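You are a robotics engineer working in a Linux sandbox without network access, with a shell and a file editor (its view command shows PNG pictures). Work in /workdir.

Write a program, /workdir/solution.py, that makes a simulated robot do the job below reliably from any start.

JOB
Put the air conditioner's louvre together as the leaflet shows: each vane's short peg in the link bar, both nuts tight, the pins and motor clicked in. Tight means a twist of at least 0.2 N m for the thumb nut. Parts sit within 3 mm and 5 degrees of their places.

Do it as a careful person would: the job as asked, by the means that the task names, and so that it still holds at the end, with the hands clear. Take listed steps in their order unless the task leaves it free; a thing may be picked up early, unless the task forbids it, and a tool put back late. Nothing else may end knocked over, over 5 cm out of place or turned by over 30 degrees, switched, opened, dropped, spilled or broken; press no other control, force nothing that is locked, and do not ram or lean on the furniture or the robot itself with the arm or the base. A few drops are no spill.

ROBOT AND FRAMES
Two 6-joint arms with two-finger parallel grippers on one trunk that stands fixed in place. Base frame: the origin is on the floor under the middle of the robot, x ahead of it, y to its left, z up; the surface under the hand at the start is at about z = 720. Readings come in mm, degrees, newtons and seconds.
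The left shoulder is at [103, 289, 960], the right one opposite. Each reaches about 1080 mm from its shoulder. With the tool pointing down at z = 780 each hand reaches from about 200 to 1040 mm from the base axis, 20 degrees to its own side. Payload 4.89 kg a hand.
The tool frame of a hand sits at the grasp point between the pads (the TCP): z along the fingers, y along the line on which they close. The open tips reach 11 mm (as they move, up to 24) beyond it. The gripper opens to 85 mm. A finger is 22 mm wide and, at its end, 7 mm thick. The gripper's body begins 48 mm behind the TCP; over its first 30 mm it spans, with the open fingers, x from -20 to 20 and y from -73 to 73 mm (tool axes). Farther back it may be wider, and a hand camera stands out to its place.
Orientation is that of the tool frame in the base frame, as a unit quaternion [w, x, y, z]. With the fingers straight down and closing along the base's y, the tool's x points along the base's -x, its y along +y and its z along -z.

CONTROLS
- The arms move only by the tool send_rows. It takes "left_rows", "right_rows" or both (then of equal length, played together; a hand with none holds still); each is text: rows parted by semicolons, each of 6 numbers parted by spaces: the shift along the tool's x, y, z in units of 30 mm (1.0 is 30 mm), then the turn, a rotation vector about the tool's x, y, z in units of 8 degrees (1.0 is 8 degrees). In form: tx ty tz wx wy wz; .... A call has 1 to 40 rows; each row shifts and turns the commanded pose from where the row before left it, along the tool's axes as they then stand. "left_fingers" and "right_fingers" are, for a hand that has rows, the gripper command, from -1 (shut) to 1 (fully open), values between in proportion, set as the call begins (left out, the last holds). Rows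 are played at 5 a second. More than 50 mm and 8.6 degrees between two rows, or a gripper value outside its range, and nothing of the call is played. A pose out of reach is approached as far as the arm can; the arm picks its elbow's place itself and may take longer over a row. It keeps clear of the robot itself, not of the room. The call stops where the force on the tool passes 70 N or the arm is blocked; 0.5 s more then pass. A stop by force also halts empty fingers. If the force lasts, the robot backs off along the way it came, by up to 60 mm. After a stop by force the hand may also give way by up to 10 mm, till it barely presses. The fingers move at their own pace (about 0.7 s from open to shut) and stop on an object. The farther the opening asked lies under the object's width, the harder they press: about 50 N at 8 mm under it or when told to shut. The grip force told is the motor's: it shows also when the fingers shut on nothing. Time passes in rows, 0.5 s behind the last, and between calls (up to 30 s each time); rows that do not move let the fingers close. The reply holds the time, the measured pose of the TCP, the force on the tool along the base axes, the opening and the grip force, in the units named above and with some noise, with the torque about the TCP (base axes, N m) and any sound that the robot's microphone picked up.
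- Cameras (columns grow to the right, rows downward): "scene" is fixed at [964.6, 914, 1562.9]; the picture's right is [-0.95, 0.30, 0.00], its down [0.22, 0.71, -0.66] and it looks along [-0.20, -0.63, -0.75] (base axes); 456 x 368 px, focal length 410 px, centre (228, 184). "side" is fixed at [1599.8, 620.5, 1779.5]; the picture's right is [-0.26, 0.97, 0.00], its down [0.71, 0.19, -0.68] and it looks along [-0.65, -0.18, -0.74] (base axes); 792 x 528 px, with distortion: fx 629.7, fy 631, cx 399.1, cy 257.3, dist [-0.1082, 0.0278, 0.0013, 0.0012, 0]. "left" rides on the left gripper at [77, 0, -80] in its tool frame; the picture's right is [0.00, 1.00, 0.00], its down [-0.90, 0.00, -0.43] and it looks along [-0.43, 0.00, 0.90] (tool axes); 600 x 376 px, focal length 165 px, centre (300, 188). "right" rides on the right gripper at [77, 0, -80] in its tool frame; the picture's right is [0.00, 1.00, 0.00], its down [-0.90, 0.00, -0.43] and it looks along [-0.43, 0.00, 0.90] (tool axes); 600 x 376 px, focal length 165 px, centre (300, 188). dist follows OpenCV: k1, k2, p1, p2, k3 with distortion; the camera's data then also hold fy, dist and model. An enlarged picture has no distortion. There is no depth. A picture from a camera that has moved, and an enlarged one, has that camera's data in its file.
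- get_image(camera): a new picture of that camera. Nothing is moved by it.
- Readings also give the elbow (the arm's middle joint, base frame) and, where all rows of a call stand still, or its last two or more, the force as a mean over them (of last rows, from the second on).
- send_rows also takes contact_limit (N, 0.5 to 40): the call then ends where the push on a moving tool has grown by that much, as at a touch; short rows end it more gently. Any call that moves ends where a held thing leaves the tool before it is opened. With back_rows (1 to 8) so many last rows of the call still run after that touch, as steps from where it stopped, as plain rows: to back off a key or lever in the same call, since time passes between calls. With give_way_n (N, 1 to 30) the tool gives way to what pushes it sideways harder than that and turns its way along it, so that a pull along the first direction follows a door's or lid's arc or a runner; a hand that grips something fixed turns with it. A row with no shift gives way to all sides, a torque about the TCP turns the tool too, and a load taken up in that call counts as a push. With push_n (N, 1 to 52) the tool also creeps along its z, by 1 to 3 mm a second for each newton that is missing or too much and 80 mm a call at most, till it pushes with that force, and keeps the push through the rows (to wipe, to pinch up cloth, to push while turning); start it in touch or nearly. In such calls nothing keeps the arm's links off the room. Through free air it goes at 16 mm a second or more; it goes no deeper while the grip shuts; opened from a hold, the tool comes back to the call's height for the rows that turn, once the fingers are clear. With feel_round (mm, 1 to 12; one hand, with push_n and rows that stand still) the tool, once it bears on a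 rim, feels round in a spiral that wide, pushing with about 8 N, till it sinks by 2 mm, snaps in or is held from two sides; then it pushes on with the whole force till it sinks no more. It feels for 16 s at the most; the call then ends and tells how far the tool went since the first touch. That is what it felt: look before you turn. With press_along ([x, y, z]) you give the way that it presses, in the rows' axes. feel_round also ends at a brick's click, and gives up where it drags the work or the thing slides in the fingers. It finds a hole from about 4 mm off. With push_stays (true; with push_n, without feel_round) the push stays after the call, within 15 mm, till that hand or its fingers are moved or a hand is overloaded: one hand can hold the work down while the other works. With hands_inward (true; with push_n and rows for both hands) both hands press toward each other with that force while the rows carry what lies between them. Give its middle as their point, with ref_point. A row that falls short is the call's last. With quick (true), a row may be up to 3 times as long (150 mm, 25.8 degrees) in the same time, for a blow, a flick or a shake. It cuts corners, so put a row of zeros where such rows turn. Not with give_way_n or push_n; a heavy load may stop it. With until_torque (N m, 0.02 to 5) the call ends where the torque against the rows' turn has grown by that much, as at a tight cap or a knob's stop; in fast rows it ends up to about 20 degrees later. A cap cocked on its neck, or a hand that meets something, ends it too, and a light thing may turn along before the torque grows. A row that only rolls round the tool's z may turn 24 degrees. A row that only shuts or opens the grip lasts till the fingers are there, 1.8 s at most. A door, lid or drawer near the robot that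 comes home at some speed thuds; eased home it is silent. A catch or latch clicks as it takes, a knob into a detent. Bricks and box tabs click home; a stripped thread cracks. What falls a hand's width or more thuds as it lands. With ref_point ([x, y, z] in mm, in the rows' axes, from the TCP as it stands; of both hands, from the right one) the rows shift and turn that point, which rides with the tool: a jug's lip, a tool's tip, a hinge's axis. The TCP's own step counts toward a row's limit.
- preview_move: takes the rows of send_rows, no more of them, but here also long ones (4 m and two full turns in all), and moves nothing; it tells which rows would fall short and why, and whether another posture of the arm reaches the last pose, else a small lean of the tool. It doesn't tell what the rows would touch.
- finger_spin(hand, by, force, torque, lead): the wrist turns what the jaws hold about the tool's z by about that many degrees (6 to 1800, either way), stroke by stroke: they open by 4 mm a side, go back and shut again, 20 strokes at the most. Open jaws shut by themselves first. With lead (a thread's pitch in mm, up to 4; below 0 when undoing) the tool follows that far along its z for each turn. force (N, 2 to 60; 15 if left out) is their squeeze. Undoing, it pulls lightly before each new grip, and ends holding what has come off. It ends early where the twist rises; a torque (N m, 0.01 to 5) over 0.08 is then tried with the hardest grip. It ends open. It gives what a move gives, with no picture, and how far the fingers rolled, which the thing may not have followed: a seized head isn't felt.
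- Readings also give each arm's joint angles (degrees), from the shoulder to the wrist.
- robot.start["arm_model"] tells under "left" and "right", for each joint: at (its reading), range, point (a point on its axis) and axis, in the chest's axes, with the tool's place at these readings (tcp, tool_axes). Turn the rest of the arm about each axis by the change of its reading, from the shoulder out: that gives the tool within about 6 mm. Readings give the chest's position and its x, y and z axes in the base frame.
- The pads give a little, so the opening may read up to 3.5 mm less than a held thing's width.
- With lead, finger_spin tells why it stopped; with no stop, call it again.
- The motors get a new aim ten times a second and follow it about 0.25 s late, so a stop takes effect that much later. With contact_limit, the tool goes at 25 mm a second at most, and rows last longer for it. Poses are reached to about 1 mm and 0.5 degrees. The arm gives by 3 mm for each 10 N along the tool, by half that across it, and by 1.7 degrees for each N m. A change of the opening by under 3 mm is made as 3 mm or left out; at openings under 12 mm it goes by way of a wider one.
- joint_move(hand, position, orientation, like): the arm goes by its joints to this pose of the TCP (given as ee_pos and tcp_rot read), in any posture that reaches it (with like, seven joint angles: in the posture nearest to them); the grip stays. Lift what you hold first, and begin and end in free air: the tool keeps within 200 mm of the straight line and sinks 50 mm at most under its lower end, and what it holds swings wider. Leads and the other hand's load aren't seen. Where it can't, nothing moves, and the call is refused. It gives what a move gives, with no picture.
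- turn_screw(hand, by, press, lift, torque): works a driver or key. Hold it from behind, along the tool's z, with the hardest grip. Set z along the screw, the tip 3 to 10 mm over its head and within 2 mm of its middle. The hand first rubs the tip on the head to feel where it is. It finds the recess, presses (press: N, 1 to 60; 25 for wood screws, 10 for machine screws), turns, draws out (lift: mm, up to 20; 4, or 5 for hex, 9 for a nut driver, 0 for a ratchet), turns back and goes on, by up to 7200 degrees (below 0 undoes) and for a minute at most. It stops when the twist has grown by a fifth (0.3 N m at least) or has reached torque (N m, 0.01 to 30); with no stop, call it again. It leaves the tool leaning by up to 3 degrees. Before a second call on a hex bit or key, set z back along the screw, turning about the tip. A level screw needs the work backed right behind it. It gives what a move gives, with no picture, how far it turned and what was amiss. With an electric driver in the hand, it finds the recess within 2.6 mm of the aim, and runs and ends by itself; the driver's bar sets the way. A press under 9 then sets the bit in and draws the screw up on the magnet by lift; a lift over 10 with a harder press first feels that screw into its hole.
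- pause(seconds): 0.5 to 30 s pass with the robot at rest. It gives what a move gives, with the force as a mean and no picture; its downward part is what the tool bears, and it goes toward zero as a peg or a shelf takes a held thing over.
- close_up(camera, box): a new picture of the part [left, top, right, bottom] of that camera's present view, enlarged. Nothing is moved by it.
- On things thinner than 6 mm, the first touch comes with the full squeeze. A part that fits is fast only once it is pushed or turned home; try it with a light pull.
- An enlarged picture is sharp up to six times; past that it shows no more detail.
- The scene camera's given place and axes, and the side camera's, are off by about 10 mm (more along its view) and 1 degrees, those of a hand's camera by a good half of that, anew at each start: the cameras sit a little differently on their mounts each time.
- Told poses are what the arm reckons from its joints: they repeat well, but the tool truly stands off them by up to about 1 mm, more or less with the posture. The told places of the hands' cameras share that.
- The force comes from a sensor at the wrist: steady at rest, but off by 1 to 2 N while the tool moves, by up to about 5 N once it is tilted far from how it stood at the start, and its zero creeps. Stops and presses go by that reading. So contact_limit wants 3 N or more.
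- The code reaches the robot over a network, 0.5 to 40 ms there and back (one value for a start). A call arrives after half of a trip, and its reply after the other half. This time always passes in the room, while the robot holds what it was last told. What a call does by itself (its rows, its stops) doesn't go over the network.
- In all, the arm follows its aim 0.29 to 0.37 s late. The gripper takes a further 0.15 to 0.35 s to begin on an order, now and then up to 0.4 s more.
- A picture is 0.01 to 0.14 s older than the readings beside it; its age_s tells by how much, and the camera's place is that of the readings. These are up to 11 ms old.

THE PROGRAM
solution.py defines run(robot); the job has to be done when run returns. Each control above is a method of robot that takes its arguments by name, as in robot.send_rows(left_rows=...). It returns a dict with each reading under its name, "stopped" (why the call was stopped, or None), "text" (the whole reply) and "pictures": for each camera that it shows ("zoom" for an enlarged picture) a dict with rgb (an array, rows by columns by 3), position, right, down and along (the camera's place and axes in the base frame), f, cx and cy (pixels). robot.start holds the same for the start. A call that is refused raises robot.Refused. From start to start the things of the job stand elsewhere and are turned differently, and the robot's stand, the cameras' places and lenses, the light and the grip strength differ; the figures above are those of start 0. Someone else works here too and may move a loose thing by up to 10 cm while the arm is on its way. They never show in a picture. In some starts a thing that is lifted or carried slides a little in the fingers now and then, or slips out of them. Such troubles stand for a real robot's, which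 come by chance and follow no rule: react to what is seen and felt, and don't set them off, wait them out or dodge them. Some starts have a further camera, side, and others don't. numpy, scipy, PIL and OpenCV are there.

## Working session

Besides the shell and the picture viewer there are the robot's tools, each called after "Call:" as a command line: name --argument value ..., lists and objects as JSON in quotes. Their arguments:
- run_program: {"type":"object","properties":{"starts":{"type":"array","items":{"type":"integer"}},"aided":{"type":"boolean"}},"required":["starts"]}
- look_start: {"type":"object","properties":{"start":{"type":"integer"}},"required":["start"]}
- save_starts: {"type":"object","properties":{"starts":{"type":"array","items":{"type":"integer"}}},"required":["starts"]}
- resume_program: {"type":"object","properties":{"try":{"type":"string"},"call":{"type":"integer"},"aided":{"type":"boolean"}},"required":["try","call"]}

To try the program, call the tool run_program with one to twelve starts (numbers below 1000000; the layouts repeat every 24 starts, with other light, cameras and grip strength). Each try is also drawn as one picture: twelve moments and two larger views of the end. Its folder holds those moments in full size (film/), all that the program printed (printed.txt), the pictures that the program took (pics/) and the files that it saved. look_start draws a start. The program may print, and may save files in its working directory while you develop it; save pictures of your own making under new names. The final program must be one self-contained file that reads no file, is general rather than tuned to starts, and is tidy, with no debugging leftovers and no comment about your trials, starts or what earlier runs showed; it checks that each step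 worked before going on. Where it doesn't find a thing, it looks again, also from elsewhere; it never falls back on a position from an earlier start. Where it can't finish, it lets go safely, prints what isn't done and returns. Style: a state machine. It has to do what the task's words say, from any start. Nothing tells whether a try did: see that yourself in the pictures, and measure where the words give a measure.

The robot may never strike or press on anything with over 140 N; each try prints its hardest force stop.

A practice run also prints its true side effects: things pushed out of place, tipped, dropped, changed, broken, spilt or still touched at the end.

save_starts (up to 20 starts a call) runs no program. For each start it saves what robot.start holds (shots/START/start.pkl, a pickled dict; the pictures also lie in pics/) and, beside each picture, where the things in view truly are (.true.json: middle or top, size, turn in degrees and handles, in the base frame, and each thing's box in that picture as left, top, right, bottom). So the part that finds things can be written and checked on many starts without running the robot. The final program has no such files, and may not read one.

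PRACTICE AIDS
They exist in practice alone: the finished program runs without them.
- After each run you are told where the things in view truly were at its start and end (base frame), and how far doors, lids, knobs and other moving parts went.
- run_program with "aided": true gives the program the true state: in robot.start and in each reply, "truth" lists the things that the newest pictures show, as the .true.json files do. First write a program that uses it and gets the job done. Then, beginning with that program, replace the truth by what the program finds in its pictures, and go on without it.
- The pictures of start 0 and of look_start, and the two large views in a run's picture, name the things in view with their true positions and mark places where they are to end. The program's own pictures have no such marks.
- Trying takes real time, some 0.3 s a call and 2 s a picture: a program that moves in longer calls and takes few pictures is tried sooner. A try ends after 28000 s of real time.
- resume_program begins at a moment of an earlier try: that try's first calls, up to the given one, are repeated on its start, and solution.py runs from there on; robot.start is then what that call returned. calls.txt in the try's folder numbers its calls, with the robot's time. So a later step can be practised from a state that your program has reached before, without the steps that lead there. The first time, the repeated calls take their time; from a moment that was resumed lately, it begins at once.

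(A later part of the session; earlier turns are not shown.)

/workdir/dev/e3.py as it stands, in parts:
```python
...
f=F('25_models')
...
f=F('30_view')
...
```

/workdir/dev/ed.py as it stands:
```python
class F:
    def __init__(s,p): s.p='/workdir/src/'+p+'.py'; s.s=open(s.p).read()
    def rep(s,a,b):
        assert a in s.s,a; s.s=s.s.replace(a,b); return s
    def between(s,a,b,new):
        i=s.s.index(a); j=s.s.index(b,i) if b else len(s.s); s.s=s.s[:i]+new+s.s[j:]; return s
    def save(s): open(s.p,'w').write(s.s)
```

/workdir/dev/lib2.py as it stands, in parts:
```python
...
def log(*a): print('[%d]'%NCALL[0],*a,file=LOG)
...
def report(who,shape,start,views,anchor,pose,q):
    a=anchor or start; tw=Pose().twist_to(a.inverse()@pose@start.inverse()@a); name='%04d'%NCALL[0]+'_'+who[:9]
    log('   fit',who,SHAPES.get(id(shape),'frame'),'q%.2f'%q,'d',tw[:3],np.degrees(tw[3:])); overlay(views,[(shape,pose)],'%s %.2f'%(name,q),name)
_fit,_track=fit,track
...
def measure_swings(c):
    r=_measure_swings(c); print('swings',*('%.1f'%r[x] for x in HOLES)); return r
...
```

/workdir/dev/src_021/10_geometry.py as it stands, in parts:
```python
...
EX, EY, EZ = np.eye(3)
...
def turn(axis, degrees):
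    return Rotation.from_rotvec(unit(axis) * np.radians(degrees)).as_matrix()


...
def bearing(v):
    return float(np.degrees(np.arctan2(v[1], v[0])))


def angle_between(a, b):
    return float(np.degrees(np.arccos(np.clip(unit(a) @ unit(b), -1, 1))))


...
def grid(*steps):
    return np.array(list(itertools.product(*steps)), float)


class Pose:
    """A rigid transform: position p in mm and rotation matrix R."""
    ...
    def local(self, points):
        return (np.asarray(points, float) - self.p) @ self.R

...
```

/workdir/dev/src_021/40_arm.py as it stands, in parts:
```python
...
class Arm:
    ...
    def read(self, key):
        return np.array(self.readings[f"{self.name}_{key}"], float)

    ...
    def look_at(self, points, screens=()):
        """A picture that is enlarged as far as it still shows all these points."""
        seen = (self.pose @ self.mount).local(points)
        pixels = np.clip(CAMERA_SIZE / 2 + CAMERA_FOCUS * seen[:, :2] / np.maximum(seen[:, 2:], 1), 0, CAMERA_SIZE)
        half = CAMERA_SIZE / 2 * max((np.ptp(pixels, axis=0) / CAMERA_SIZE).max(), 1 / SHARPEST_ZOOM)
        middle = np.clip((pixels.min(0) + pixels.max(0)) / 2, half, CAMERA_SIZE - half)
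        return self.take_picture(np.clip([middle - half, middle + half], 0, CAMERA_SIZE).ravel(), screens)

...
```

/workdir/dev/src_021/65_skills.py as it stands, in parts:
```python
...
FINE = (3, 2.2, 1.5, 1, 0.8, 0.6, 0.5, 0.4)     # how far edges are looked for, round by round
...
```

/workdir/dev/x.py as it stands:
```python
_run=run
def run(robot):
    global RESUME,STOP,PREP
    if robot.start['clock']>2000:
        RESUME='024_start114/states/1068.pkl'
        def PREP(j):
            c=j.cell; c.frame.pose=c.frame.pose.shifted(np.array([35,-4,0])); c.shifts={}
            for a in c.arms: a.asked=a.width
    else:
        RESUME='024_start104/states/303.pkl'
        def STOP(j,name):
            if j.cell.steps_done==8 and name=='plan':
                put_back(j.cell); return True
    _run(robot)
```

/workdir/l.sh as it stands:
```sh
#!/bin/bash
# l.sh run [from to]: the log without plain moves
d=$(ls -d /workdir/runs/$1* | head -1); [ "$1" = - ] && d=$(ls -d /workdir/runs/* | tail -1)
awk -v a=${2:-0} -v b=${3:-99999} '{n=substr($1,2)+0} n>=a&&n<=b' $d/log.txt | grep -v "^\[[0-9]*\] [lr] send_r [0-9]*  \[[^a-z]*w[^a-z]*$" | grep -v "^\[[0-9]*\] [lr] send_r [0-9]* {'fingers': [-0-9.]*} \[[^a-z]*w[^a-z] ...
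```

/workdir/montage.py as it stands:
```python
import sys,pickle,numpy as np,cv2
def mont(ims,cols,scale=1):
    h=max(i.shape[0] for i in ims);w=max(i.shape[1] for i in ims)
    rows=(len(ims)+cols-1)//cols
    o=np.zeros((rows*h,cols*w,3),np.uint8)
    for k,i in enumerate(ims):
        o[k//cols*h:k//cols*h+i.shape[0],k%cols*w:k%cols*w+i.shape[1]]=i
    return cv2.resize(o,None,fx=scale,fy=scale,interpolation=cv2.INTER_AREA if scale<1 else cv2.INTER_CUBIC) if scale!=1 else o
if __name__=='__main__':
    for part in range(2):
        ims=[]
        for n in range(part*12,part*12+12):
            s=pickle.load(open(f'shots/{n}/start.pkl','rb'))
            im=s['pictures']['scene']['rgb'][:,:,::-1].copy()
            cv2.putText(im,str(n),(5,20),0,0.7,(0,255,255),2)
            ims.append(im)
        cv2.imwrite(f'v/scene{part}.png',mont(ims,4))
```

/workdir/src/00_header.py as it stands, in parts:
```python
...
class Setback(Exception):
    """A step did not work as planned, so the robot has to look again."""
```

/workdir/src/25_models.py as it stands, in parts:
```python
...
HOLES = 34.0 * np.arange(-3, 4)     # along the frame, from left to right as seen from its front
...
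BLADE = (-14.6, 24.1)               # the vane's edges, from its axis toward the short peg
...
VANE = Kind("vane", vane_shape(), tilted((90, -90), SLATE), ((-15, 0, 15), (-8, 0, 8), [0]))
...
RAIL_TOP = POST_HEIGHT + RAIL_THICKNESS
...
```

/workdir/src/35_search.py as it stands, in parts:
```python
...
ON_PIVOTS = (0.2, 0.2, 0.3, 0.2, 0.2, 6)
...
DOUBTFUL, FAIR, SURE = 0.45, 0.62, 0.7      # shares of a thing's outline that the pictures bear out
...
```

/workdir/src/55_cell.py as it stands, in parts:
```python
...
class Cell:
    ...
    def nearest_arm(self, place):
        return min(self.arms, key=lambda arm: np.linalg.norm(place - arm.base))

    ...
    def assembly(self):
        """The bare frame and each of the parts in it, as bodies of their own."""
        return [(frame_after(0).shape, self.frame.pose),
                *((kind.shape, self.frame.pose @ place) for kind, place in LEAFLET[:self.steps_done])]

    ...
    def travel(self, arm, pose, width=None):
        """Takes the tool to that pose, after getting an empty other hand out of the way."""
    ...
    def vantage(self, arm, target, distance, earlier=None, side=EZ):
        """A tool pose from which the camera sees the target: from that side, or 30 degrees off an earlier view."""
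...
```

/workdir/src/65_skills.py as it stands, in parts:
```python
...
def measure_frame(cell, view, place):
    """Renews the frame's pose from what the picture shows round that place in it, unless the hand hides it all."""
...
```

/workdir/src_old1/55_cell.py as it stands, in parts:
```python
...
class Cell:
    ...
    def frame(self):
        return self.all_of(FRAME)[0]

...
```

```bash
cd /workdir; cat > /tmp/e.py <<'EOF'
exec(open('/workdir/dev/ed.py').read())
F('65_skills').between('def measure_swings(cell):','\n\n# ---------------------------------------------------------------- picking up','''def measure_swings(cell):
    """By how many degrees each of the fitted vanes has swung from its place, seen from behind the frame.

    A vane is measured only from aslant, since its thickness misleads when it is seen edge-on."""
    swings, middle = {x: [] for x in HOLES}, cell.frame.pose([0, BLADE[1], 70])
    for along in (-0.4, 0, 0.4, 0.7, 0.2, -0.2, -0.7):
        arm = cell.nearest_arm(middle)
        cell.travel(arm, cell.vantage(arm, middle, 250, side=cell.frame.pose.R @ [along, 0.6, 1]))
        view = arm.look_at(cell.frame.pose(grid((-130, 130), (-20, 40), (0, RAIL_TOP))))
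        measure_frame(cell, view, Pose())
        view.screens += cell.assembly()
        for x in HOLES:
            target = cell.frame.pose @ Pose([x, 0, 0])
            if 25 < angle_between((target.local(view.camera.p) - BLADE[1] * EY) * [1, 1, 0], EY) < 55:
                pose, quality = max((fit(VANE.shape, target @ Pose(R=turn(EZ, yaw)), [view], FINE[3:], ON_PIVOTS)
                                     for yaw in range(-9, 10, 3)), key=lambda option: option[1])
                swings[x] += [bearing(pose.x @ target.R)] * (quality > FAIR)
        if all(swings.values()):
            return {x: np.mean(swings[x]) for x in HOLES}
    raise Setback("not all the vanes are seen in their places")
''').save()
EOF
python3 /tmp/e.py; grep -n "^ON_PIVOTS\|^FINE\|^IN_FRAME\|^ON_TABLE\|^FAIR\|^DOUBTFUL" src/*.py; sed -i 's/swings\[x\] += \[bearing(pose.x @ target.R)\] \* (quality > FAIR)/if quality > FAIR:\n                    swings[x].append(bearing(pose.x @ target.R))/' src/65_skills.py; sed -n 87,112p src/65_skills.py
cat >> dev/lib2.py <<'EOF'
_fit2=fit
def fit(shape,start,views,reaches,slack,anchor=None):
    pose,q=_fit(shape,start,views,reaches,slack,anchor); f=sys._getframe(1); who=f.f_code.co_name
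    if who in('pick_up','hand_over','remeasure') and len(views)==1: report(who,shape,start,views,anchor,pose,q)
    if who=='calibrate': log('calibrated %.2f'%q)
    if who=='<genexpr>' and slack is ON_PIVOTS:
        fl=f.f_back.f_locals if 'target' in f.f_back.f_locals else f.f_locals; t=fl['target']; SW.append((q,bearing(pose.x@t.R)))
        if len(SW)==7: log('   swing x',fl.get('x'),'eye',t.local(views[0].camera.p),'q%.2f %.1f'%max(SW)); SW.clear()
    return pose,q
SW=[]
EOF
./build.sh dev/lib2.py dev/x.py; W=150 ./l.sh 025_start104 360 450 | head -90
```

```text
src/35_search.py:6:FINE = (3, 2.2, 1.5, 1, 0.8, 0.6, 0.5, 0.4)     # how far edges are looked for, round by round
src/35_search.py:8:ON_TABLE, IN_FRAME = (3, 3, 0.5, 0.03, 0.03, 1), (1.5, 1.5, 3, 2, 2, 4)
src/35_search.py:9:ON_PIVOTS = (0.2, 0.2, 0.3, 0.2, 0.2, 6)
src/35_search.py:11:DOUBTFUL, FAIR, SURE = 0.45, 0.62, 0.7      # shares of a thing's outline that the pictures bear out
def measure_swings(cell):
    """By how many degrees each of the fitted vanes has swung from its place, seen from behind the frame.

    A vane is measured only from aslant, since its thickness misleads when it is seen edge-on."""
    swings, middle = {x: [] for x in HOLES}, cell.frame.pose([0, BLADE[1], 70])
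    for along in (-0.4, 0, 0.4, 0.7, 0.2, -0.2, -0.7):
        arm = cell.nearest_arm(middle)
        cell.travel(arm, cell.vantage(arm, middle, 250, side=cell.frame.pose.R @ [along, 0.6, 1]))
        view = arm.look_at(cell.frame.pose(grid((-130, 130), (-20, 40), (0, RAIL_TOP))))
        measure_frame(cell, view, Pose())
        view.screens += cell.assembly()
        for x in HOLES:
            target = cell.frame.pose @ Pose([x, 0, 0])
            if 25 < angle_between((target.local(view.camera.p) - BLADE[1] * EY) * [1, 1, 0], EY) < 55:
                pose, quality = max((fit(VANE.shape, target @ Pose(R=turn(EZ, yaw)), [view], FINE[3:], ON_PIVOTS)
                                     for yaw in range(-9, 10, 3)), key=lambda option: option[1])
                if quality > FAIR:
                    swings[x].append(bearing(pose.x @ target.R))
        if all(swings.values()):
            return {x: np.mean(swings[x]) for x in HOLES}
    raise Setback("not all the vanes are seen in their places")


# ---------------------------------------------------------------- picking up, passing on and moving aside

SQUEEZE = {VANE: 6, LINK: 6}        # by how much the opening asked is too small, where not by the most
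[360] fit locate_load vane q0.87 d [0.32 0.08 -0.13] [0. -0.32 0.88]
[360] fit frame frame q0.98 d [0.15 -0.3 -0.07] [-0. 0. -0.2]
[362] l send_r 12 {cl: 12} [679.2 194.6 854. ] w38.8 F [-0.4 0.9 5.1] 
[363] fit locate_load vane q0.92 d [0.62 -0.09 0.12] [0.4 1.91 1.03]
[363] fit frame frame q0.98 d [-1.8 0.13 0.06] [-0. -0. 0.01]
[365] == check step 6 t811
[366] fit frame frame q0.96 d [1.77 0.08 -0.01] [0. -0. 0.04]
[366] fit fitted vane q0.91 d [0.08 0.21 0.12] [0.07 -0.02 -0.5 ]
[366] >>> Done: vane (7 of 18)
[366] == plan step 7 t811
[366] == choose step 7 t811
[370] inspected [1006.14 251.13 730.32] vane 994,236,730/90 q92
[370] pick left grip1 slant 105 tips [-2.1 0.2 127.9] lean 18 open 28 cost 50 [994.45 236.63 730.36] cpu 2.8
[370] == take step 7 t816
[372] fit pick_up vane q0.94 d [0.16 0.48 0.12] [0.25 0.41 0.05]
[374] l send_r 10 {cl: 4.0} [965. 175.1 759.2] w27.7 F [1.4 -0.3 0.9] STOP row 10 touch; the comma 
[375] >>> Setback: the fingers did not get down to the vane
[375] == recover step 7 t830
[377] l send_r 13 {cl: 5.0} [960.9 190.6 855.7] w27.7 F [1.1 -0.6 -0.3] 
[377] == plan step 7 t834
[377] == choose step 7 t834
[381] inspected [994.45 236.63 730.36] vane 994,236,730/90 q92
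[381] pick left grip1 slant 89 tips [-4. 0.3 127. ] lean 12 open 28 cost 57 [994.45 236.65 730.05] cpu 2.4
[381] == take step 7 t839
[383] fit pick_up vane q0.91 d [0.17 0.26 0.06] [-0.12 -0.12 -0.09]
[385] l send_r 10 {cl: 4.0} [961.4 166.9 759.1] w27.7 F [1. -0.1 1.1] STOP row 10 touch; the comma 
[386] >>> Setback: the fingers did not get down to the vane
[386] == recover step 7 t852
[388] l send_r 13 {cl: 5.0} [951.7 171.5 857.9] w27.7 F [0.8 0.2 -0.1] 
[388] == plan step 7 t856
[388] == choose step 7 t856
[392] inspected [994.45 236.65 730.05] vane 994,236,729/89 q94
[392] pick left grip1 slant 105 tips [-2.1 0.2 127.9] lean 19 open 28 cost 70 [994.28 236.4 729.59] cpu 2.8
[392] == take step 7 t861
[394] fit pick_up vane q0.96 d [0.22 0.31 0.13] [0.56 -0.14 0.05]
[396] l send_r 10 {cl: 4.0} [964. 174.8 759.3] w27.7 F [0.7 0.4 2. ] STOP row 10 touch; the comma 
[397] >>> Setback: the fingers did not get down to the vane
[397] == recover step 7 t874
[399] l send_r 13 {cl: 5.0} [959.8 190.4 856.1] w27.7 F [0.9 -0.7 -0.3] 
[399] == survey step 7 t878
[417] survey frame [744.12 177.41 743.69] 161.6 frame 744,177,806/0 q68; tray 577,-106,729/0 q80; tray 955,347,727/0 q72; vane 994,236,730/89 q89; rai
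[417] == plan step 7 t904
[417] == choose step 7 t904
[417] >>> Setback: the left arm has no clear way
[417] == recover step 7 t904
[417] == plan step 7 t904
[417] == choose step 7 t904
[417] >>> Setback: the left arm has no clear way
[417] == recover step 7 t904
[417] == plan step 7 t904
[417] == choose step 7 t904
[417] >>> Setback: the left arm has no clear way
[417] == recover step 7 t904
[417] == survey step 7 t904
[435] survey frame [743.99 177.59 743.69] 161.6 frame 743,177,806/0 q73; tray 578,-106,729/0 q79; tray 955,348,727/0 q68; vane 994,236,730/90 q87; rai
[435] == plan step 7 t955
[435] == choose step 7 t955
[439] inspected [994.68 236.4 730.52] vane 994,236,730/90 q95
[439] pick left grip2 slant 89 tips [-3. 0.2 -12.8] lean 12 open 20 cost 46 [994.54 236.63 730.08] cpu 1.7
[439] == take step 7 t984
[441] fit pick_up vane q0.97 d [-0.14 0.36 -0.07] [0.18 -0.09 0. ]
[443] l send_r 10 {cl: 4.0} [1021. 295.6 754.2] w19.8 F [0.5 -0.7 0.7] STOP row 10 touch; the comma 
[447] >>> Setback: the fingers did not get hold of the vane
[447] == recover step 7 t1001
[447] == plan step 7 t1001
[447] == choose step 7 t1001
```

Call:
resume_program --try "024_start114" --call 1078

```text
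start 114: the program ran to its end; ended at 2925 s after 49 calls; force stops 0; side effects: none; picture: runs/027_start114/film.png
truly, at the start (base frame, mm): louvre frame middle [800.0, 106.0, 805.0], turned 118.0 degrees; link bar middle [587.0, -85.0, 748.0], turned -45.0 degrees; louvre vane middle [929.0, 327.0, 740.0], turned 117.0 degrees; louvre vane middle [1113.0, 379.0, 734.0], turned 7.0 degrees; louvre vane middle [963.0, 273.0, 736.0], turned 171.0 degrees; louvre vane middle [848.0, 338.0, 734.0], turned 104.0 degrees; louvre vane middle [872.0, 266.0, 729.0], turned 37.0 degrees; louvre vane middle [945.0, 428.0, 734.0], turned 175.0 degrees; louvre vane middle [1056.0, 362.0, 733.0], turned -26.0 degrees; top rail middle [633.0, -39.0, 741.0], turned -45.0 degrees; thumb nut middle [518.0, -63.0, 734.0], turned -146.0 degrees; thumb nut middle [435.0, -151.0, 732.0], turned 72.0 degrees; pivot pin middle [718.0, -48.0, 727.0], turned -27.0 degrees; pivot pin middle [385.0, -95.0, 732.0], turned -141.0 degrees; pivot pin middle [475.0, -165.0, 734.0], turned 44.0 degrees; pivot pin middle [426.0, -74.0, 731.0], turned -121.0 degrees
truly, at the end (base frame, mm): louvre frame middle [795.0, 106.0, 805.0], turned 118.0 degrees; link bar middle [779.0, 97.0, 748.0], turned 118.0 degrees; louvre vane middle [823.0, 43.0, 797.0], turned 118.0 degrees; louvre vane middle [759.0, 163.0, 797.0], turned 118.0 degrees; louvre vane middle [775.0, 133.0, 797.0], turned 118.0 degrees; louvre vane middle [807.0, 73.0, 797.0], turned 118.0 degrees; louvre vane middle [791.0, 103.0, 797.0], turned 119.0 degrees; louvre vane middle [839.0, 13.0, 797.0], turned 119.0 degrees; louvre vane middle [743.0, 193.0, 797.0], turned 120.0 degrees; top rail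 middle [796.0, 105.0, 873.0], turned -62.0 degrees; thumb nut middle [731.0, 227.0, 888.0], turned 31.0 degrees; thumb nut middle [859.0, -15.0, 888.0], turned -40.0 degrees; pivot pin middle [764.0, 165.0, 874.0], turned 118.0 degrees; pivot pin middle [812.0, 75.0, 874.0], turned 106.0 degrees; pivot pin middle [828.0, 45.0, 874.0], turned 68.0 degrees; pivot pin middle [844.0, 15.0, 874.0], turned 130.0 degrees
[1072] swings 0.3 0.8 -3.8 -3.7 -1.6 0.2 2.2
[1092] swings 0.6 0.8 -0.8 -3.7 -1.2 0.0 1.5
[1104] swings 0.7 0.8 -0.8 1.3 -5.4 0.1 1.8
[1116] swings 0.7 0.8 -0.9 1.5 0.3 0.1 2.1
[1117] The louvre is together.
```

```bash
cd /workdir; grep -h "swing\|>>>\|== " runs/027_start114/log.txt | cut -c1-100 | head -70; cat f.py; ls runs/025_start104/fits | sed -n '/^037/p;/^044/p'; W=150 ./l.sh 025_start104 440 470 | head -40
```

```text
[1068] == plan step 18 t2812
[1068] == review step 18 t2812
[1070]    swing x -34.0 eye [-67.24 133.68 266.85] q0.95 -3.8
[1070]    swing x 0.0 eye [-101.24  133.68  266.85] q0.95 -3.7
[1070]    swing x 34.0 eye [-135.24  133.68  266.85] q0.97 -1.6
[1072]    swing x -102.0 eye [ 99.19 125.36 295.44] q0.93 0.3
[1072]    swing x -68.0 eye [ 65.19 125.36 295.44] q0.96 0.9
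[1072]    swing x 68.0 eye [-70.81 125.36 295.44] q0.94 0.2
[1072]    swing x 102.0 eye [-104.81  125.36  295.44] q0.87 2.2
[1072] >>> swings 0.3 0.8 -3.8 -3.7 -1.6 0.2 2.2
[1072] == straighten step 18 t2821
[1088] == review step 18 t2854
[1090]    swing x -34.0 eye [-67.49 141.39 265.77] q0.95 -0.8
[1090]    swing x 0.0 eye [-101.49  141.39  265.77] q0.90 -3.7
[1090]    swing x 34.0 eye [-135.49  141.39  265.77] q0.93 -1.1
[1092]    swing x -102.0 eye [100.12 130.77 296.19] q0.98 0.7
[1092]    swing x -68.0 eye [ 66.12 130.77 296.19] q0.95 0.9
[1092]    swing x 68.0 eye [-69.88 130.77 296.19] q0.92 0.0
[1092]    swing x 102.0 eye [-103.88  130.77  296.19] q0.88 1.5
[1092] >>> swings 0.6 0.8 -0.8 -3.7 -1.2 0.0 1.5
[1092] == straighten step 18 t2862
[1100] == review step 18 t2882
[1102]    swing x -34.0 eye [-67.1  141.3  265.38] q0.96 -0.8
[1102]    swing x 0.0 eye [-101.1   141.3   265.38] q0.92 1.3
[1102]    swing x 34.0 eye [-135.1   141.3   265.38] q0.89 -5.4
[1104]    swing x -102.0 eye [ 99.71 131.   296.04] q0.98 0.7
[1104]    swing x -68.0 eye [ 65.71 131.   296.04] q0.98 0.9
[1104]    swing x 68.0 eye [-70.29 131.   296.04] q0.91 0.1
[1104]    swing x 102.0 eye [-104.29  131.    296.04] q0.88 1.8
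[1104] >>> swings 0.7 0.8 -0.8 1.3 -5.4 0.1 1.8
[1104] == straighten step 18 t2891
[1112] == review step 18 t2911
[1114]    swing x -34.0 eye [-67.38 140.82 266.09] q0.95 -0.8
[1114]    swing x 0.0 eye [-101.38  140.82  266.09] q0.85 1.6
[1114]    swing x 34.0 eye [-135.38  140.82  266.09] q0.86 0.3
[1116]    swing x -102.0 eye [100.34 131.22 296.22] q0.98 0.7
[1116]    swing x -68.0 eye [ 66.34 131.22 296.22] q0.96 0.9
[1116]    swing x 68.0 eye [-69.66 131.22 296.22] q0.96 0.1
[1116]    swing x 102.0 eye [-103.66  131.22  296.22] q0.88 2.1
[1116] >>> swings 0.7 0.8 -0.9 1.5 0.3 0.1 2.1
[1116] == finish step 18 t2920
[1117] >>> The louvre is together.
import sys,glob,os
from montage import *
run=sorted(glob.glob('runs/*'))[-1] if sys.argv[1]=='-' else glob.glob('runs/'+sys.argv[1]+'*')[0]
rs=[(int(p.split('-')[0]),int(p.split('-')[-1])) for p in sys.argv[2].split(',')]
fs=[f for f in sorted(glob.glob(run+'/fits/*.jpg')) if any(a<=int(os.path.basename(f)[:4])<=b for a,b in rs)]
cv2.imwrite('v/a.png',mont([cv2.imread(f) for f in fs],int(sys.argv[3]) if len(sys.argv)>3 else 3,float(sys.argv[4]) if len(sys.argv)>4 else .8))
0370_inspecta.jpg
0370_inspectb.jpg
0372_pick_up.jpg
0441_pick_up.jpg
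[441] fit pick_up vane q0.97 d [-0.14 0.36 -0.07] [0.18 -0.09 0. ]
[443] l send_r 10 {cl: 4.0} [1021. 295.6 754.2] w19.8 F [0.5 -0.7 0.7] STOP row 10 touch; the comma 
[447] >>> Setback: the fingers did not get hold of the vane
[447] == recover step 7 t1001
[447] == plan step 7 t1001
[447] == choose step 7 t1001
[451] inspected [994.54 236.63 730.08] vane 992,237,729/90 q92
[451] pick left grip2 slant 89 tips [-3. 0.2 -12.8] lean 12 open 20 cost 61 [992.64 237.47 730. ] cpu 1.7
[451] == take step 7 t1006
[453] fit pick_up vane q0.96 d [0.19 0.46 -0.09] [0.11 -0.15 0.03]
[455] l send_r 10 {cl: 4.0} [1020. 295. 754.3] w19.8 F [1.3 -0.7 4.5] 
[457] l send_r 4 {cl: 20} [1019.3 294.9 772.8] w6.8 F [0.8 -0.1 -0.1] 
[459] fit locate_load vane q0.93 d [-0.49 0.02 1.03] [-0.92 1.45 -0.31]
[459] == carry step 7 t1021 left grip2 slant 88 tips [-2.3 0.2 -12.3]
[461] fit locate_load vane q0.98 d [-0.06 0.01 0.07] [-0.39 -0.29 0.01]
[463] fit locate_load vane q0.88 d [0.63 0.25 -0.37] [-0.35 -0.41 0.31]
[465] r send_r 10 {cl: 4.0} [573. -157.4 874.4] w51.7 F [-0.8 0. 2.7] 
[470] fit locate_load vane q0.93 d [-0.16 0.29 0.47] [-0.14 -0.5 0.86]
[470] == carry step 7 t1048 right grip0 slant 0 tips [-1.1 4.5 86.3]
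[470] == fit step 7 t1048 right grip0 slant 0 tips [-1.1 4.5 86.3]
```

```bash
cd /workdir; cat src/40_arm.py src/45_grasps.py
```

```text
# ---------------------------------------------------------------- hands and arms

OPEN = 85.0
PAD_WIDTH, PAD_LENGTH, PAD_THICKNESS, PAD_SKIN = 21.8, 37.3, 6.75, 1.65
CAMERA_MOUNT = Pose([76.7, 0, -79.7], Rotation.from_rotvec([-19.95, -19.95, 88.38], degrees=True).as_matrix())
CAMERA_SIZE, CAMERA_FOCUS, SHARPEST_ZOOM = np.array([600, 376]), 165.2, 6.0

UPPER_ARM, FOREARM, WRIST_OFFSET, WRIST_LINK, TOOL_LENGTH = 425.0, 392.0, 134.0, 100.0, 242.0
RIGHT_BASE = np.array([60.0, -420.0, 960.0])
JOINT_RANGES = np.array([[-100, 115], [-60, 110], [10, 160], [-60, 265], [12, 165], [-172, 172]], float)


def fingertip(width):
    """How far the tips reach beyond the TCP at this opening; the fingers swing on 57 mm links."""
    return np.sqrt(57.15 ** 2 - (width / 2 - 5.7) ** 2) - 32.35


@functools.lru_cache(None)
def hand_shape(width):
    """The gripper at an opening: its solids, and the edges of the pads that its own camera sees."""
    hand, tip, side = Shape(grain=2.5), fingertip(width), PAD_WIDTH / 2
    root = tip - PAD_LENGTH
    for sign in (-1, 1):
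        inner, skin, outer = sign * (width / 2 + np.array([0, PAD_SKIN, PAD_THICKNESS]))
        for x, near, far, back, front in ((side, 0, PAD_THICKNESS, root, tip), (7, 3, 13.5, root, tip - 5.5),
                                          (14, 0.5, 34, root - 21, root - 1)):
            ys = sorted(sign * (width / 2 + np.array([near, far])))
            hand.solid([-x, ys[0], back], [x, ys[1], front])
        ys = sorted(sign * np.array([width / 4 + 3, max(62, width / 2 + 32)]))
        hand.solid([-20, ys[0], -85], [20, ys[1], root - 19])
        hand.line([side, skin, root + 1], [side, skin, tip - 5], EX, EX, 2, -sign * EY)
        hand.line([side, outer, root + 1], [side, outer, tip - 5], EX, EX, 2)
        hand.line([-side, inner, root + 1], [-side, inner, tip - 5], -sign * EY, -sign * EY, 2, sign * EY)
        hand.line([5 - side, inner, tip], [side - 5, inner, tip], EZ, -sign * EY, 1, sign * EY)
        hand.line([side, skin + sign / 2, root], [side, outer - sign / 2, root], EX, EX, 0.7, -EZ)
    hand.solid([-18, -30, -90], [18, 30, -48])
    hand.solid([-42, -42, -175], [42, 42, -88])
    hand.solid([-64, -18, -122], [-32, 18, -63])
    hand.solid([40, -10, -126], [80, 10, -100])
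    hand.solid([84, -18, -116], [104, 18, -72])
    hand.solid([64, -18, -116], [90, 18, -90])
    return hand


@functools.lru_cache(None)
def hand_balls(width, margin=0.0):
    """Balls that fill the gripper, and points round its pads when these are that much wider and longer."""
    side, tip = PAD_WIDTH / 2 + margin, fingertip(width) + margin
    ys = np.outer([-1, 1], [width / 2, width / 2 + PAD_THICKNESS]).ravel()
    points = np.vstack([grid([-side, side], ys, np.arange(tip, tip - PAD_LENGTH, -2.5), [0]),
                        grid(np.linspace(-side, side, 10), ys, [tip], [0])])
    return np.vstack([hand_shape(width).balls, points])


def viewpoint(target, camera_bearing, distance, lean=0.0, above_axis=12.0):
    """The tool pose whose camera sees the target from that distance, well above the fingers.

    The line of sight is lean degrees off the vertical, pointing toward the camera's bearing."""
    across = heading(camera_bearing - 90)
    sight = turn(across, lean) @ -EZ
    along = turn(across, -above_axis) @ sight
    camera = Pose(target - distance * sight, axes_from(along, np.cross(along, across)))
    return camera @ CAMERA_MOUNT.inverse()


class Arm:
    """One arm with its gripper and camera. The left arm is the mirror image of the right one."""

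    def __init__(self, robot, name, readings):
        self.robot, self.name, self.readings = robot, name, readings
        self.mirror = np.array([1.0, -1.0 if name == "left" else 1.0, 1.0])
        self.base = RIGHT_BASE * self.mirror
        self.mount, self.is_calibrated = CAMERA_MOUNT, False
        self.aim = self.pose                    # the commanded pose, from which the next rows start
        self.asked = OPEN                       # the commanded opening
        self.load, self.grasp = None, None      # the held part's kind, and how it is held
        self.has_heard_snap = False

    # readings

    def read(self, key):
        return np.array(self.readings[f"{self.name}_{key}"], float)

    @property
    def pose(self):
        return Pose(self.read("ee_pos"), Rotation.from_quat(np.roll(self.read("tcp_rot"), -1)).as_matrix())

    @property
    def joints(self):
        return np.delete(self.read("joint angles"), 2)

    @property
    def width(self):
        return float(self.read("grip_width"))

    @property
    def is_holding(self):
        return self.width > self.asked + 1.5

    @property
    def hand(self):
        return hand_shape(round(self.width * 2) / 2)

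    @property
    def load_pose(self):
        return self.pose @ self.grasp.pose.inverse()

    # kinematics

    def solve(self, pose):
        """The joint angles that give this tool pose with the elbow up, or None."""
        x, z = pose.x * self.mirror, pose.z * self.mirror
        wrist = pose.p * self.mirror - RIGHT_BASE - TOOL_LENGTH * z
        radius = np.hypot(*wrist[:2])
        if radius < 2 * WRIST_OFFSET:
            return None
        swing = np.arctan2(wrist[1], wrist[0]) - np.arcsin(WRIST_OFFSET / radius)
        cos, sin = np.cos(swing), np.sin(swing)
        ahead, aside = z[0] * cos + z[1] * sin, z[1] * cos - z[0] * sin
        pitch = np.arctan2(-ahead, -z[2])
        out = wrist[0] * cos + wrist[1] * sin - WRIST_LINK * np.cos(pitch)
        up = wrist[2] + WRIST_LINK * np.sin(pitch)
        bend = (out ** 2 + up ** 2 - UPPER_ARM ** 2 - FOREARM ** 2) / (2 * UPPER_ARM * FOREARM)
        if abs(bend) > 1:
            return None
        elbow = np.arccos(bend)
        shoulder = np.arctan2(out, up) - np.arctan2(FOREARM * np.sin(elbow), UPPER_ARM + FOREARM * bend)
        inward = np.array([-cos * np.cos(pitch), -sin * np.cos(pitch), np.sin(pitch)])
        roll = np.arctan2(z @ np.cross(inward, x), x @ inward)
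        joints = np.degrees([swing, shoulder, elbow, shoulder + elbow - pitch, np.arccos(np.clip(aside, -1, 1)), roll])
        return joints if np.all((joints > JOINT_RANGES[:, 0]) & (joints < JOINT_RANGES[:, 1])) else None

    def reaches(self, pose, back):
        """Whether the tool gets to that pose, and to where it is when shifted by back."""
        joints = [self.solve(pose), self.solve(pose.shifted(back))]
        return all(angles is not None for angles in joints) and np.abs(joints[0] - joints[1]).max() < 60

    def posture(self, joints):
        """The tool's pose at these joint angles, and balls along the links."""
        swing, shoulder, elbow, wrist_bend, wrist_turn, roll = joints
        ahead, aside = heading(swing), heading(swing + 90)
        upper, fore, link = (ahead * np.sin(a) + EZ * np.cos(a) for a in
                             np.radians([shoulder, shoulder + elbow, shoulder + elbow - wrist_bend + 90]))
        at_elbow = RIGHT_BASE + UPPER_ARM * upper
        at_forearm = at_elbow + FOREARM * fore
        at_bend = at_forearm + WRIST_OFFSET * aside
        wrist = at_bend + WRIST_LINK * link
        z = turn(link, -wrist_turn) @ aside
        x = turn(z, roll) @ -link
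        links = ((at_elbow, at_elbow + 140 * aside, 65), (at_elbow, at_forearm, 50),
                 (at_forearm - 20 * aside, at_bend, 46), (at_bend - 15 * link, wrist, 46),
                 (wrist - 15 * z, wrist + 90 * z, 44))
        balls = [[*(a + (b - a) * share) * self.mirror, radius] for a, b, radius in links
                 for share in np.linspace(0, 1, int(np.linalg.norm(b - a) / radius) + 2)]
        x, z = x * self.mirror, z * self.mirror
        return Pose(wrist * self.mirror + TOOL_LENGTH * z, np.column_stack([x, np.cross(z, x), z])), np.array(balls)

    def balls(self, joints, width=None, loaded=True):
        """Balls that fill the links, the hand and its load."""
        pose, links = self.posture(joints)
        groups = [links, placed((self.hand if width is None else hand_shape(width)).balls, pose)]
        if loaded and self.load:
            groups.append(placed(self.load.shape.balls, pose @ self.grasp.pose.inverse()))
        return np.vstack(groups)

    # calls

    def call(self, control, **arguments):
        reply = getattr(self.robot, control)(**arguments)
        if "clock" in reply:
            self.readings.update(reply)
            self.has_heard_snap |= "snap" in reply["text"]
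        return reply

    def send(self, twists, width=None, **options):
        """Plays twists (mm, radians) as rows; gives why the robot stopped early, or None."""
        rows = [" ".join(f"{v:.5f}" for v in twist / np.repeat([30, np.radians(8)], 3)) for twist in twists]
        if width is not None:
            self.asked = float(np.clip(width, 0, OPEN))
            options[f"{self.name}_fingers"] = 2 * self.asked / OPEN - 1
        for first in range(0, len(rows), 40):
            stopped = self.call("send_rows", **{f"{self.name}_rows": ";".join(rows[first:first + 40])},
                                **options)["stopped"]
            if stopped:
                return stopped
        return None

    def follow(self, poses, rest=0, **options):
        """Plays the poses as rows. The arm stands a little off its aim at random, so the aim is averaged."""
        poses = [self.aim, *poses]
        stopped = self.send([a.twist_to(b) for a, b in zip(poses, poses[1:])] + [np.zeros(6)] * rest, **options)
        lost = stopped or max(poses[-1].gap_to(self.pose)) > 1.8
        self.aim = self.pose if lost else poses[-1].toward(self.pose, 0.25)
        return stopped

    def straight(self, goal, step=ROW_SHIFT, **options):
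        distance, angle = self.aim.gap_to(goal)
        count = int(max(distance / step, angle / ROW_TURN)) + 1
        return self.follow([self.aim.toward(goal, (i + 1) / count) for i in range(count)], **options)

    def shift(self, by, step=ROW_SHIFT, **options):
        return self.straight(self.aim.shifted(by), step, **options)

    def arrive(self, goal, step=25.0):
        """Goes straight to the goal through free air, and makes sure that it is there."""
        for _ in range(3):
            stopped = self.straight(goal, step, rest=1)
            if stopped:
                raise Setback(f"the {self.name} hand was held up: {stopped}")
            if self.pose.gap_to(goal)[0] < 1.2:
                return
        if self.pose.gap_to(goal)[0] > 2:
            raise Setback(f"the {self.name} hand falls short")

    def feel_toward(self, goal, step=3.0, limit=TOUCH):
        """Goes gently toward the goal till the hand touches something; gives the distance that is left."""
        return self.pose.gap_to(goal)[0] if self.straight(goal, step, contact_limit=limit) else 0.0

    def press(self, force, twists, **options):
        """Plays the twists while the tool pushes along its z with that force."""
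        self.send(twists, push_n=force, **options)
        self.aim = self.pose

    def unwind(self):
        """Rolls the wrist back to the middle of its range."""
        self.aim = self.pose
        angles = np.linspace(0, -self.joints[5] * self.mirror[1], 24)[1:]
        self.follow([self.aim @ Pose(R=turn(EZ, angle)) for angle in angles], rest=1)

    def grip(self, width):
        self.send([np.zeros(6)] * 4, width=width)

    # pictures

    def take_picture(self, box, screens=()):
        picture = self.call("close_up", camera=self.name, box=[float(v) for v in box])["pictures"]["zoom"]
        told = axes_from(picture["along"], picture["down"])
        tool = Pose(self.pose.p, told @ CAMERA_MOUNT.R.T)
        return View(picture, tool @ self.mount, tool, [(self.hand, tool), *screens])

    def look_at(self, points, screens=()):
        """A picture that is enlarged as far as it still shows all these points."""
        seen = (self.pose @ self.mount).local(points)
        pixels = np.clip(CAMERA_SIZE / 2 + CAMERA_FOCUS * seen[:, :2] / np.maximum(seen[:, 2:], 1), 0, CAMERA_SIZE)
        half = CAMERA_SIZE / 2 * max((np.ptp(pixels, axis=0) / CAMERA_SIZE).max(), 1 / SHARPEST_ZOOM)
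        middle = np.clip((pixels.min(0) + pixels.max(0)) / 2, half, CAMERA_SIZE - half)
        return self.take_picture(np.clip([middle - half, middle + half], 0, CAMERA_SIZE).ravel(), screens)

    def calibrate(self):
        """Finds how the camera truly sits on the hand from pictures of the open fingers."""
        views = [self.take_picture(box) for box in ([170, 190, 270, 310], [330, 190, 430, 310])]
        for view in views:
            view.camera, view.screens = Pose(), []
        hand, nominal = hand_shape(OPEN + 0.2), CAMERA_MOUNT.inverse()
        shifts = grid(np.arange(-15, 15.1, 0.75), np.arange(-15, 15.1, 0.75), np.arange(-24, 24.1, 1.5))
        scores = sum(view.agreement(hand, nominal, shifts, 2) for view in views)
        tool, quality = fit(hand, nominal.shifted(shifts[scores.argmax()]), views,
                            (1, 1, 0.7, 0.7, 0.5, 0.4, 0.3, 0.3, 0.3), (30, 30, 30, 4, 4, 4))
        self.mount, self.is_calibrated = tool.inverse(), quality > SURE


# ---------------------------------------------------------------- ways to hold a part

class Grip:
    """A stretch of a part that the pads can close on.

    It runs from low to high along the z axis of the pose at, and is gripped across that pose's y axis,
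    or from any side if it is round. The cost tells how much less sure it is than the part's best grip."""

    def __init__(self, low, high, width, is_round=True, cost=0.0, at=Pose()):
        self.low, self.high, self.width, self.is_round, self.cost, self.at = low, high, width, is_round, cost, at


def end_to_end(low, high):
    """The grip on both ends of a round part that reaches from low to high along its z axis."""
    return Grip(-1, 1, high - low, False, 10, Pose([0, 0, (low + high) / 2], turn(EX, 90)))


ON_BLADE = Pose([0, sum(BLADE) / 2, 0])
BLADE_WIDTH = BLADE[1] - BLADE[0]
LENGTHWISE = turn(EY, 90)

# The first grip of each part is the one by which it is fitted.
GRIPS = {
    VANE: [Grip(84, 111, BLADE_WIDTH, False, 4, ON_BLADE), Grip(111, 122, 14.9), Grip(-13.7, 0, 6.8, cost=4),
           Grip(12, 37, BLADE_WIDTH, False, 2, ON_BLADE), Grip(44, 69, BLADE_WIDTH, False, 3, ON_BLADE)],
    PIN: [Grip(0, 12, 14.0), Grip(-16.5, 0, 5.8), end_to_end(-SHANK, 12)],
    MOTOR: [Grip(0, 19, 28.0), Grip(-16.5, 0, 5.8, cost=2), end_to_end(-SHANK, 19)],
    NUT: [Grip(8, 20, 27.4), Grip(0, 8, 15.8), end_to_end(0, 20)],
    LINK: [Grip(4, 17.5, 41.6, False, 0, Pose(R=turn(EZ, 90))),
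           *(Grip(x - 12, x + 12, 12.0, False, 8, Pose([0, 0, -3], LENGTHWISE)) for x in (-50, 50))],
    RAIL: [Grip(x - 12, x + 12, 34.0, False, abs(x) / 5, Pose([0, 0, 6], LENGTHWISE)) for x in (0, -40, 40)],
}
MARGINS = (6.5, 3.5, 2.0)   # how far from the part each open finger passes: with room, and in tight places
BACK_OFF = 50.0             # the straight way to and from a grasp
STEEPEST_LEAN = 55.0


class Grasp:
    """The tool's pose in the frame of a part that it holds by one of its grips."""

    def __init__(self, grip, pose, cost=0.0):
        self.grip, self.width, self.pose, self.cost = grip, grip.width, pose, cost

    tips = property(lambda self: self.pose(fingertip(self.width) * EZ))

    def flipped(self):
        return Grasp(self.grip, self.pose @ Pose(R=turn(EZ, 180)), self.cost)

    def fits(self, kind):
        """Whether the pads touch the part only where they are meant to."""
        return gap_to_shapes(hand_balls(self.width + 1.2, 1.5), [(kind.shape, self.pose.inverse())], 1) > 0.1


@functools.lru_cache(None)
def pad_places(grip, slant):
    """Where the tool can stand when it is slant degrees off the grip's axis: its axes, and places and costs, best first."""
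    axes = turn(EY, slant) @ np.diag([-1.0, 1, -1])
    middle, length = (grip.low + grip.high) / 2 * EZ, grip.high - grip.low
    line = np.outer(np.linspace(-0.5, 0.5, 21) * length, axes[2])
    deepest = length / 2 - 1.7 if slant % 180 == 0 else 14
    offsets = grid(np.arange(-13.5, 14, 1.5), [0], np.arange(deepest, -6, -1.0))        # of the middle of the tips
    on_pad = line - offsets[:, None]
    inside = np.minimum(PAD_WIDTH / 2 - np.abs(on_pad[..., 0]), -on_pad[..., 2])
    shares = np.clip((inside - 1) / 3, 0, 1).mean(1)
    costs = grip.cost + 14 * (1 - shares) + 0.1 * np.abs(offsets[:, 0]) + 0.15 * np.abs(offsets[:, 2] - 9)
    order = [i for i in np.argsort(costs) if shares[i] > 0.25]
    return axes, middle + (offsets[order] - fingertip(grip.width) * EZ) @ axes.T, costs[order]


@functools.lru_cache(None)
def finger_ends(width):
    """A few points round the ends of the fingers, shut to that width and just open: a quick stand-in for them."""
    shut, open_ = (fingertip(opening) for opening in (width, width + 2 * MARGINS[-1]))
    along, side = np.linspace(-1, 1, 4) * PAD_WIDTH / 2, width / 2 + MARGINS[-1]
    points = np.vstack([grid(along, [width / 2], [shut], [0]), grid(along, [side + PAD_THICKNESS], [open_, open_ - 6], [0]),
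                        grid([-6, 6], [side + 13], [open_ - 7, open_ - 13], [0])])
    return np.vstack([points, points * [1, -1, 1, 1]])


def grasps_on(kind, grip, slant, side, bodies=(), extra=0.0):
    """The grasps with that slant and from that side of the grip's axis (degrees round it), best first.

    The ends of the fingers keep clear of the bodies, whose poses are given in the part's frame."""
    at = grip.at @ Pose(R=turn(EZ, side))
    axes, places, costs = pad_places(grip, slant)
    axes, places = at.R @ axes, at(places)
    ends = placed(finger_ends(grip.width), Pose(R=axes)) + np.pad(places, ((0, 0), (0, 1)))[:, None]
    clear = gaps_to_shapes(ends.reshape(-1, 4), bodies, 1).reshape(ends.shape[:2]).min(1, initial=1) > 0.5
    grasps = (Grasp(grip, Pose(place, axes), cost + extra) for place, cost in zip(places[clear], costs[clear]))
    return (grasp for grasp in grasps if grasp.fits(kind))


@functools.lru_cache(None)
def standard_grasps(kind):
    """A choice of grasps for a part in free air, best first."""
    grasps = []
    for grip, slant in itertools.product(GRIPS[kind], (0, 45, 90, 135, 180)):
        for side in range(0, 360 if slant % 180 else 180, 30 if grip.is_round else 180):
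            grasp = next(grasps_on(kind, grip, slant, side), None)
            grasps += [grasp, grasp.flipped()] if grasp and grasp.cost < grip.cost + 10 else []
    return sorted(grasps, key=lambda grasp: grasp.cost)


def is_for_fitting(kind, grasp):
    """Whether the tool holds the part from straight above, by its first grip."""
    return grasp.grip is GRIPS[kind][0] and angle_between(grasp.pose.z, -EZ) < 12


def pick_grasps(thing, bodies):
    """For each way for the tool to come from above, the best few grasps between the bodies."""
    bodies = [(shape, thing.pose.inverse() @ pose) for shape, pose in bodies]
    for grip in GRIPS[thing.kind]:
        up = (thing.pose @ grip.at).R[2]
        sides = (0, 180)
        if grip.is_round:
            sides = bearing(up) + (np.arange(0, 360, 15) if abs(up[2]) > 0.85 else np.array([0, -12, 12, -25, 25]))
        for slant, side in itertools.product(range(0, 181, 15), sides):
            axes = thing.pose.R @ grip.at.R @ turn(EZ, side) @ turn(EY, slant)
            lean, roll = angle_between(axes[:, 2], EZ), abs(angle_between(axes[:, 1], EZ) - 90)
            if lean < STEEPEST_LEAN and (slant % 180 or (side - sides[0]) % 360 < 179):
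                grasps = grasps_on(thing.kind, grip, slant, side, bodies, 0.12 * lean + 0.2 * roll)
                grasps = list(itertools.islice(grasps, 12))
                yield from [grasps] if grasps else []


def tips_at(place, facing, lean, width):
    """The tool's pose with the tips at that place, the camera toward that bearing and the hand leaning toward it."""
    return pointing_down(place, facing) @ Pose(R=turn(EY, -lean)) @ Pose(-fingertip(width) * EZ)


def handles(kind):
    """The width of the frame's posts or the vane tray's sockets, and the poses of the tool for sliding it by them."""
    if kind is VANE_TRAY:
        return SOCKET_WIDTH, [tips_at([*socket, 9], facing, lean, SOCKET_WIDTH) for socket in VANE_SOCKETS
                              for facing in range(0, 360, 30) for lean in (0, -15)]
    return POST_WIDTH, [pointing_down([x, 0, POST_HEIGHT + 4], facing) for x in STUDS for facing in (0, 180)]


def blade_pinches():
    """Poses of the tool, from a fitted vane's place, for pinching an edge of its blade; the surest first."""
    for side, depth, height, leans in ((1, 16.5, 92, (20, 35, 50, 10)), (1, 18.2, 100, [0]), (-1, 7, 70, (50, 65))):
        for lean in leans:
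            place = [0, side * (depth + PAD_WIDTH / 2 * np.cos(np.radians(lean))), height]
            yield from (tips_at(place, side * facing, sign * lean, 0) for facing, sign in ((90, 1), (-90, -1)))


def hands_gap(giving, taking):
    """The least gap between two hands while one takes a part from the other."""
    gaps = []
    for moving, still in ((taking, giving), (giving, taking)):
        body = [(hand_shape(round(still.width)), still.pose)]
        width = round(moving.width)
        for opening, back in ((width, 0), *((width + 2 * MARGINS[0], back) for back in (0, 20, BACK_OFF))):
            gaps.append(gap_to_shapes(placed(hand_balls(opening), moving.pose.shifted(-back * moving.pose.z)), body, 10))
            if gaps[-1] < 0:
                return gaps[-1]
    return min(gaps)


def next_grasps(kind, grasp, passes, lasts):
    """The grasps by which the other hand can take the part over, so that so many passes end in one of the lasts."""
    for least, most in ((4, np.inf), (1.5, 4)):
        for taking in standard_grasps(kind) if passes > 1 and lasts else lasts:
            if least < hands_gap(grasp, taking) <= most:
                if passes == 1 or any(next_grasps(kind, taking, passes - 1, lasts)):
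                    yield taking
```

```bash
cd /workdir; python3 f.py 025_start104 370-372,441 2 0.9; grep "^\[37[2-4]\]\|^\[44[2-6]\]" runs/025_start104/log.txt | cut -c1-170
```

```text
[372]    fit pick_up vane q0.94 d [0.16 0.48 0.12] [0.25 0.41 0.05]
[373] l send_r 3  [963.3 180.4 775.7] w27.7 F [ 0.9 -0.5  0.2]  
[374] l send_r 10 {'contact_limit': 4.0} [965.  175.1 759.2] w27.7 F [ 1.4 -0.3  0.9] STOP row 10 (left hand): the force on the tool changed by as much as was asked; the 
[442] l send_r 3  [1016.5  297.   775.8] w19.8 F [ 0.9 -0.5  0.5]  
[443] l send_r 10 {'contact_limit': 4.0} [1021.   295.6  754.2] w19.8 F [ 0.5 -0.7  0.7] STOP row 10 (left hand): the force on the tool changed by as much as was asked; t
[444] l send_r 1  [1020.9  295.5  755.3] w19.8 F [ 0.8 -0.5  0.4]  
[445] l send_r 4 {'fingers': -0.98} [1021.3  295.9  758. ] w0.0 F [1.4 0.1 4.7]  
[446] l send_r 4 {'fingers': -0.53} [1021.3  295.7  758. ] w20.1 F [ 1.  -0.6  0.9]  
```

View /workdir/v/a.png

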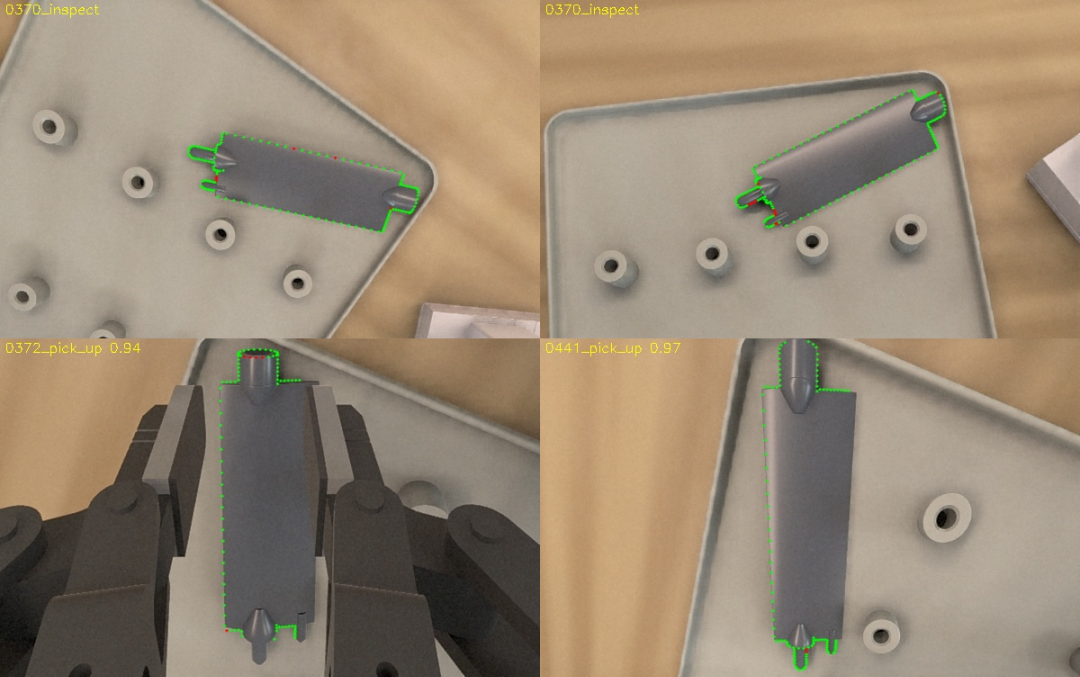

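```bash
cd /workdir; cat dev/mock.py | head -70; grep "^\[41[3-9]\]\|^\[42[0-2]\]" runs/025_start104/log.txt | cut -c1-170; sed -n 1,3p runs/025_start104/calls.txt | cut -c1-200; ls runs/025_start104 runs/025_start104/pics | head -20
```

```text
class Mock:
    def __init__(s,n=0):
        s.start={k:v for k,v in pickle.load(open(f'/workdir/shots/{n%24}/start.pkl','rb')).items() if k!='pictures'}; s.rd=dict(s.start); s.rows=0; s.calls=0
        s.arms={h:Arm(None,h,s.rd) for h in('left','right')}
    class Refused(Exception): pass
    def send_rows(s,**k):
        s.calls+=1
        for h,a in s.arms.items():
            if h+'_rows' in k:
                P=a.pose; q=a.joints
                for r in k[h+'_rows'].split(';'):
                    t=np.array(r.split(),float); s.rows+=1
                    assert np.linalg.norm(t[:3])*30<50 and (np.linalg.norm(t[3:])*8<8.6 or (np.linalg.norm(t[3:5])<1e-3 and abs(t[5])*8<=24)),t
                    P=P.nudged(t*np.repeat([30,np.radians(8)],3)); q1=a.solve(P)
                    if q1 is not None: q=q1
                    else: print('   mock: no ik on the way',h,q)
                s.rd[h+'_ee_pos']=P.p; s.rd[h+'_tcp_rot']=np.roll(Rotation.from_matrix(P.R).as_quat(),1); s.rd[h+'_joint angles']=np.insert(q,2,0)
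                if h+'_fingers' in k: s.rd[h+'_grip_width']=(k[h+'_fingers']+1)*42.5
        return dict(s.rd,stopped=None,text='')
    def close_up(s,camera,box):
        c=s.arms[camera].pose@CAMERA_MOUNT; z=600/(box[2]-box[0])
        return dict(pictures=dict(zoom=dict(rgb=np.full((376,600,3),100,np.uint8),f=165.2*z,cx=(300-box[0])*z,cy=(188-box[1])*z,along=c.z,down=c.y)))
[414] l send_r 9  [ 642.1  543.8 1044.5] w27.7 F [ 1.1 -0.3  0.7]  
[416] l send_r 8  [ 380.7  505.9 1045.2] w27.7 F [0.8 0.  0.4]  
[417] survey frame [744.12 177.41 743.69] 161.6 frame 744,177,806/0 q68; tray 577,-106,729/0 q80; tray 955,347,727/0 q72; vane 994,236,730/89 q89; rail 639,-46,740/0 q91;
[417] == plan step 7 t904
[417] == choose step 7 t904
[417] >>> Setback: the left arm has no clear way
[417] == recover step 7 t904
[417] == plan step 7 t904
[417] == choose step 7 t904
[417] >>> Setback: the left arm has no clear way
[417] == recover step 7 t904
[417] == plan step 7 t904
[417] == choose step 7 t904
[417] >>> Setback: the left arm has no clear way
[417] == recover step 7 t904
[417] == survey step 7 t904
[418] l send_r 4  [417.8 458.9 998.2] w27.7 F [ 0.4 -0.3  0.5]  
[419] r send_r 4  [ 397.2 -379.2 1044.8] w47.5 F [0.4 0.5 0.9]  
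[421] r send_r 9  [ 680.4 -345.  1044.8] w47.5 F [-0.2 -0.1  1.5]  
1 1.5 s send_rows
2 1.5 s close_up
3 1.5 s close_up
runs/025_start104:
calls.txt
film
film.png
fits
log.txt
pics
printed.txt
solution.py
states
survey_417.pkl
survey_435.pkl

runs/025_start104/pics:
342_zoom.json
342_zoom.png
345_zoom.json
345_zoom.png
347_zoom.json
347_zoom.png
```

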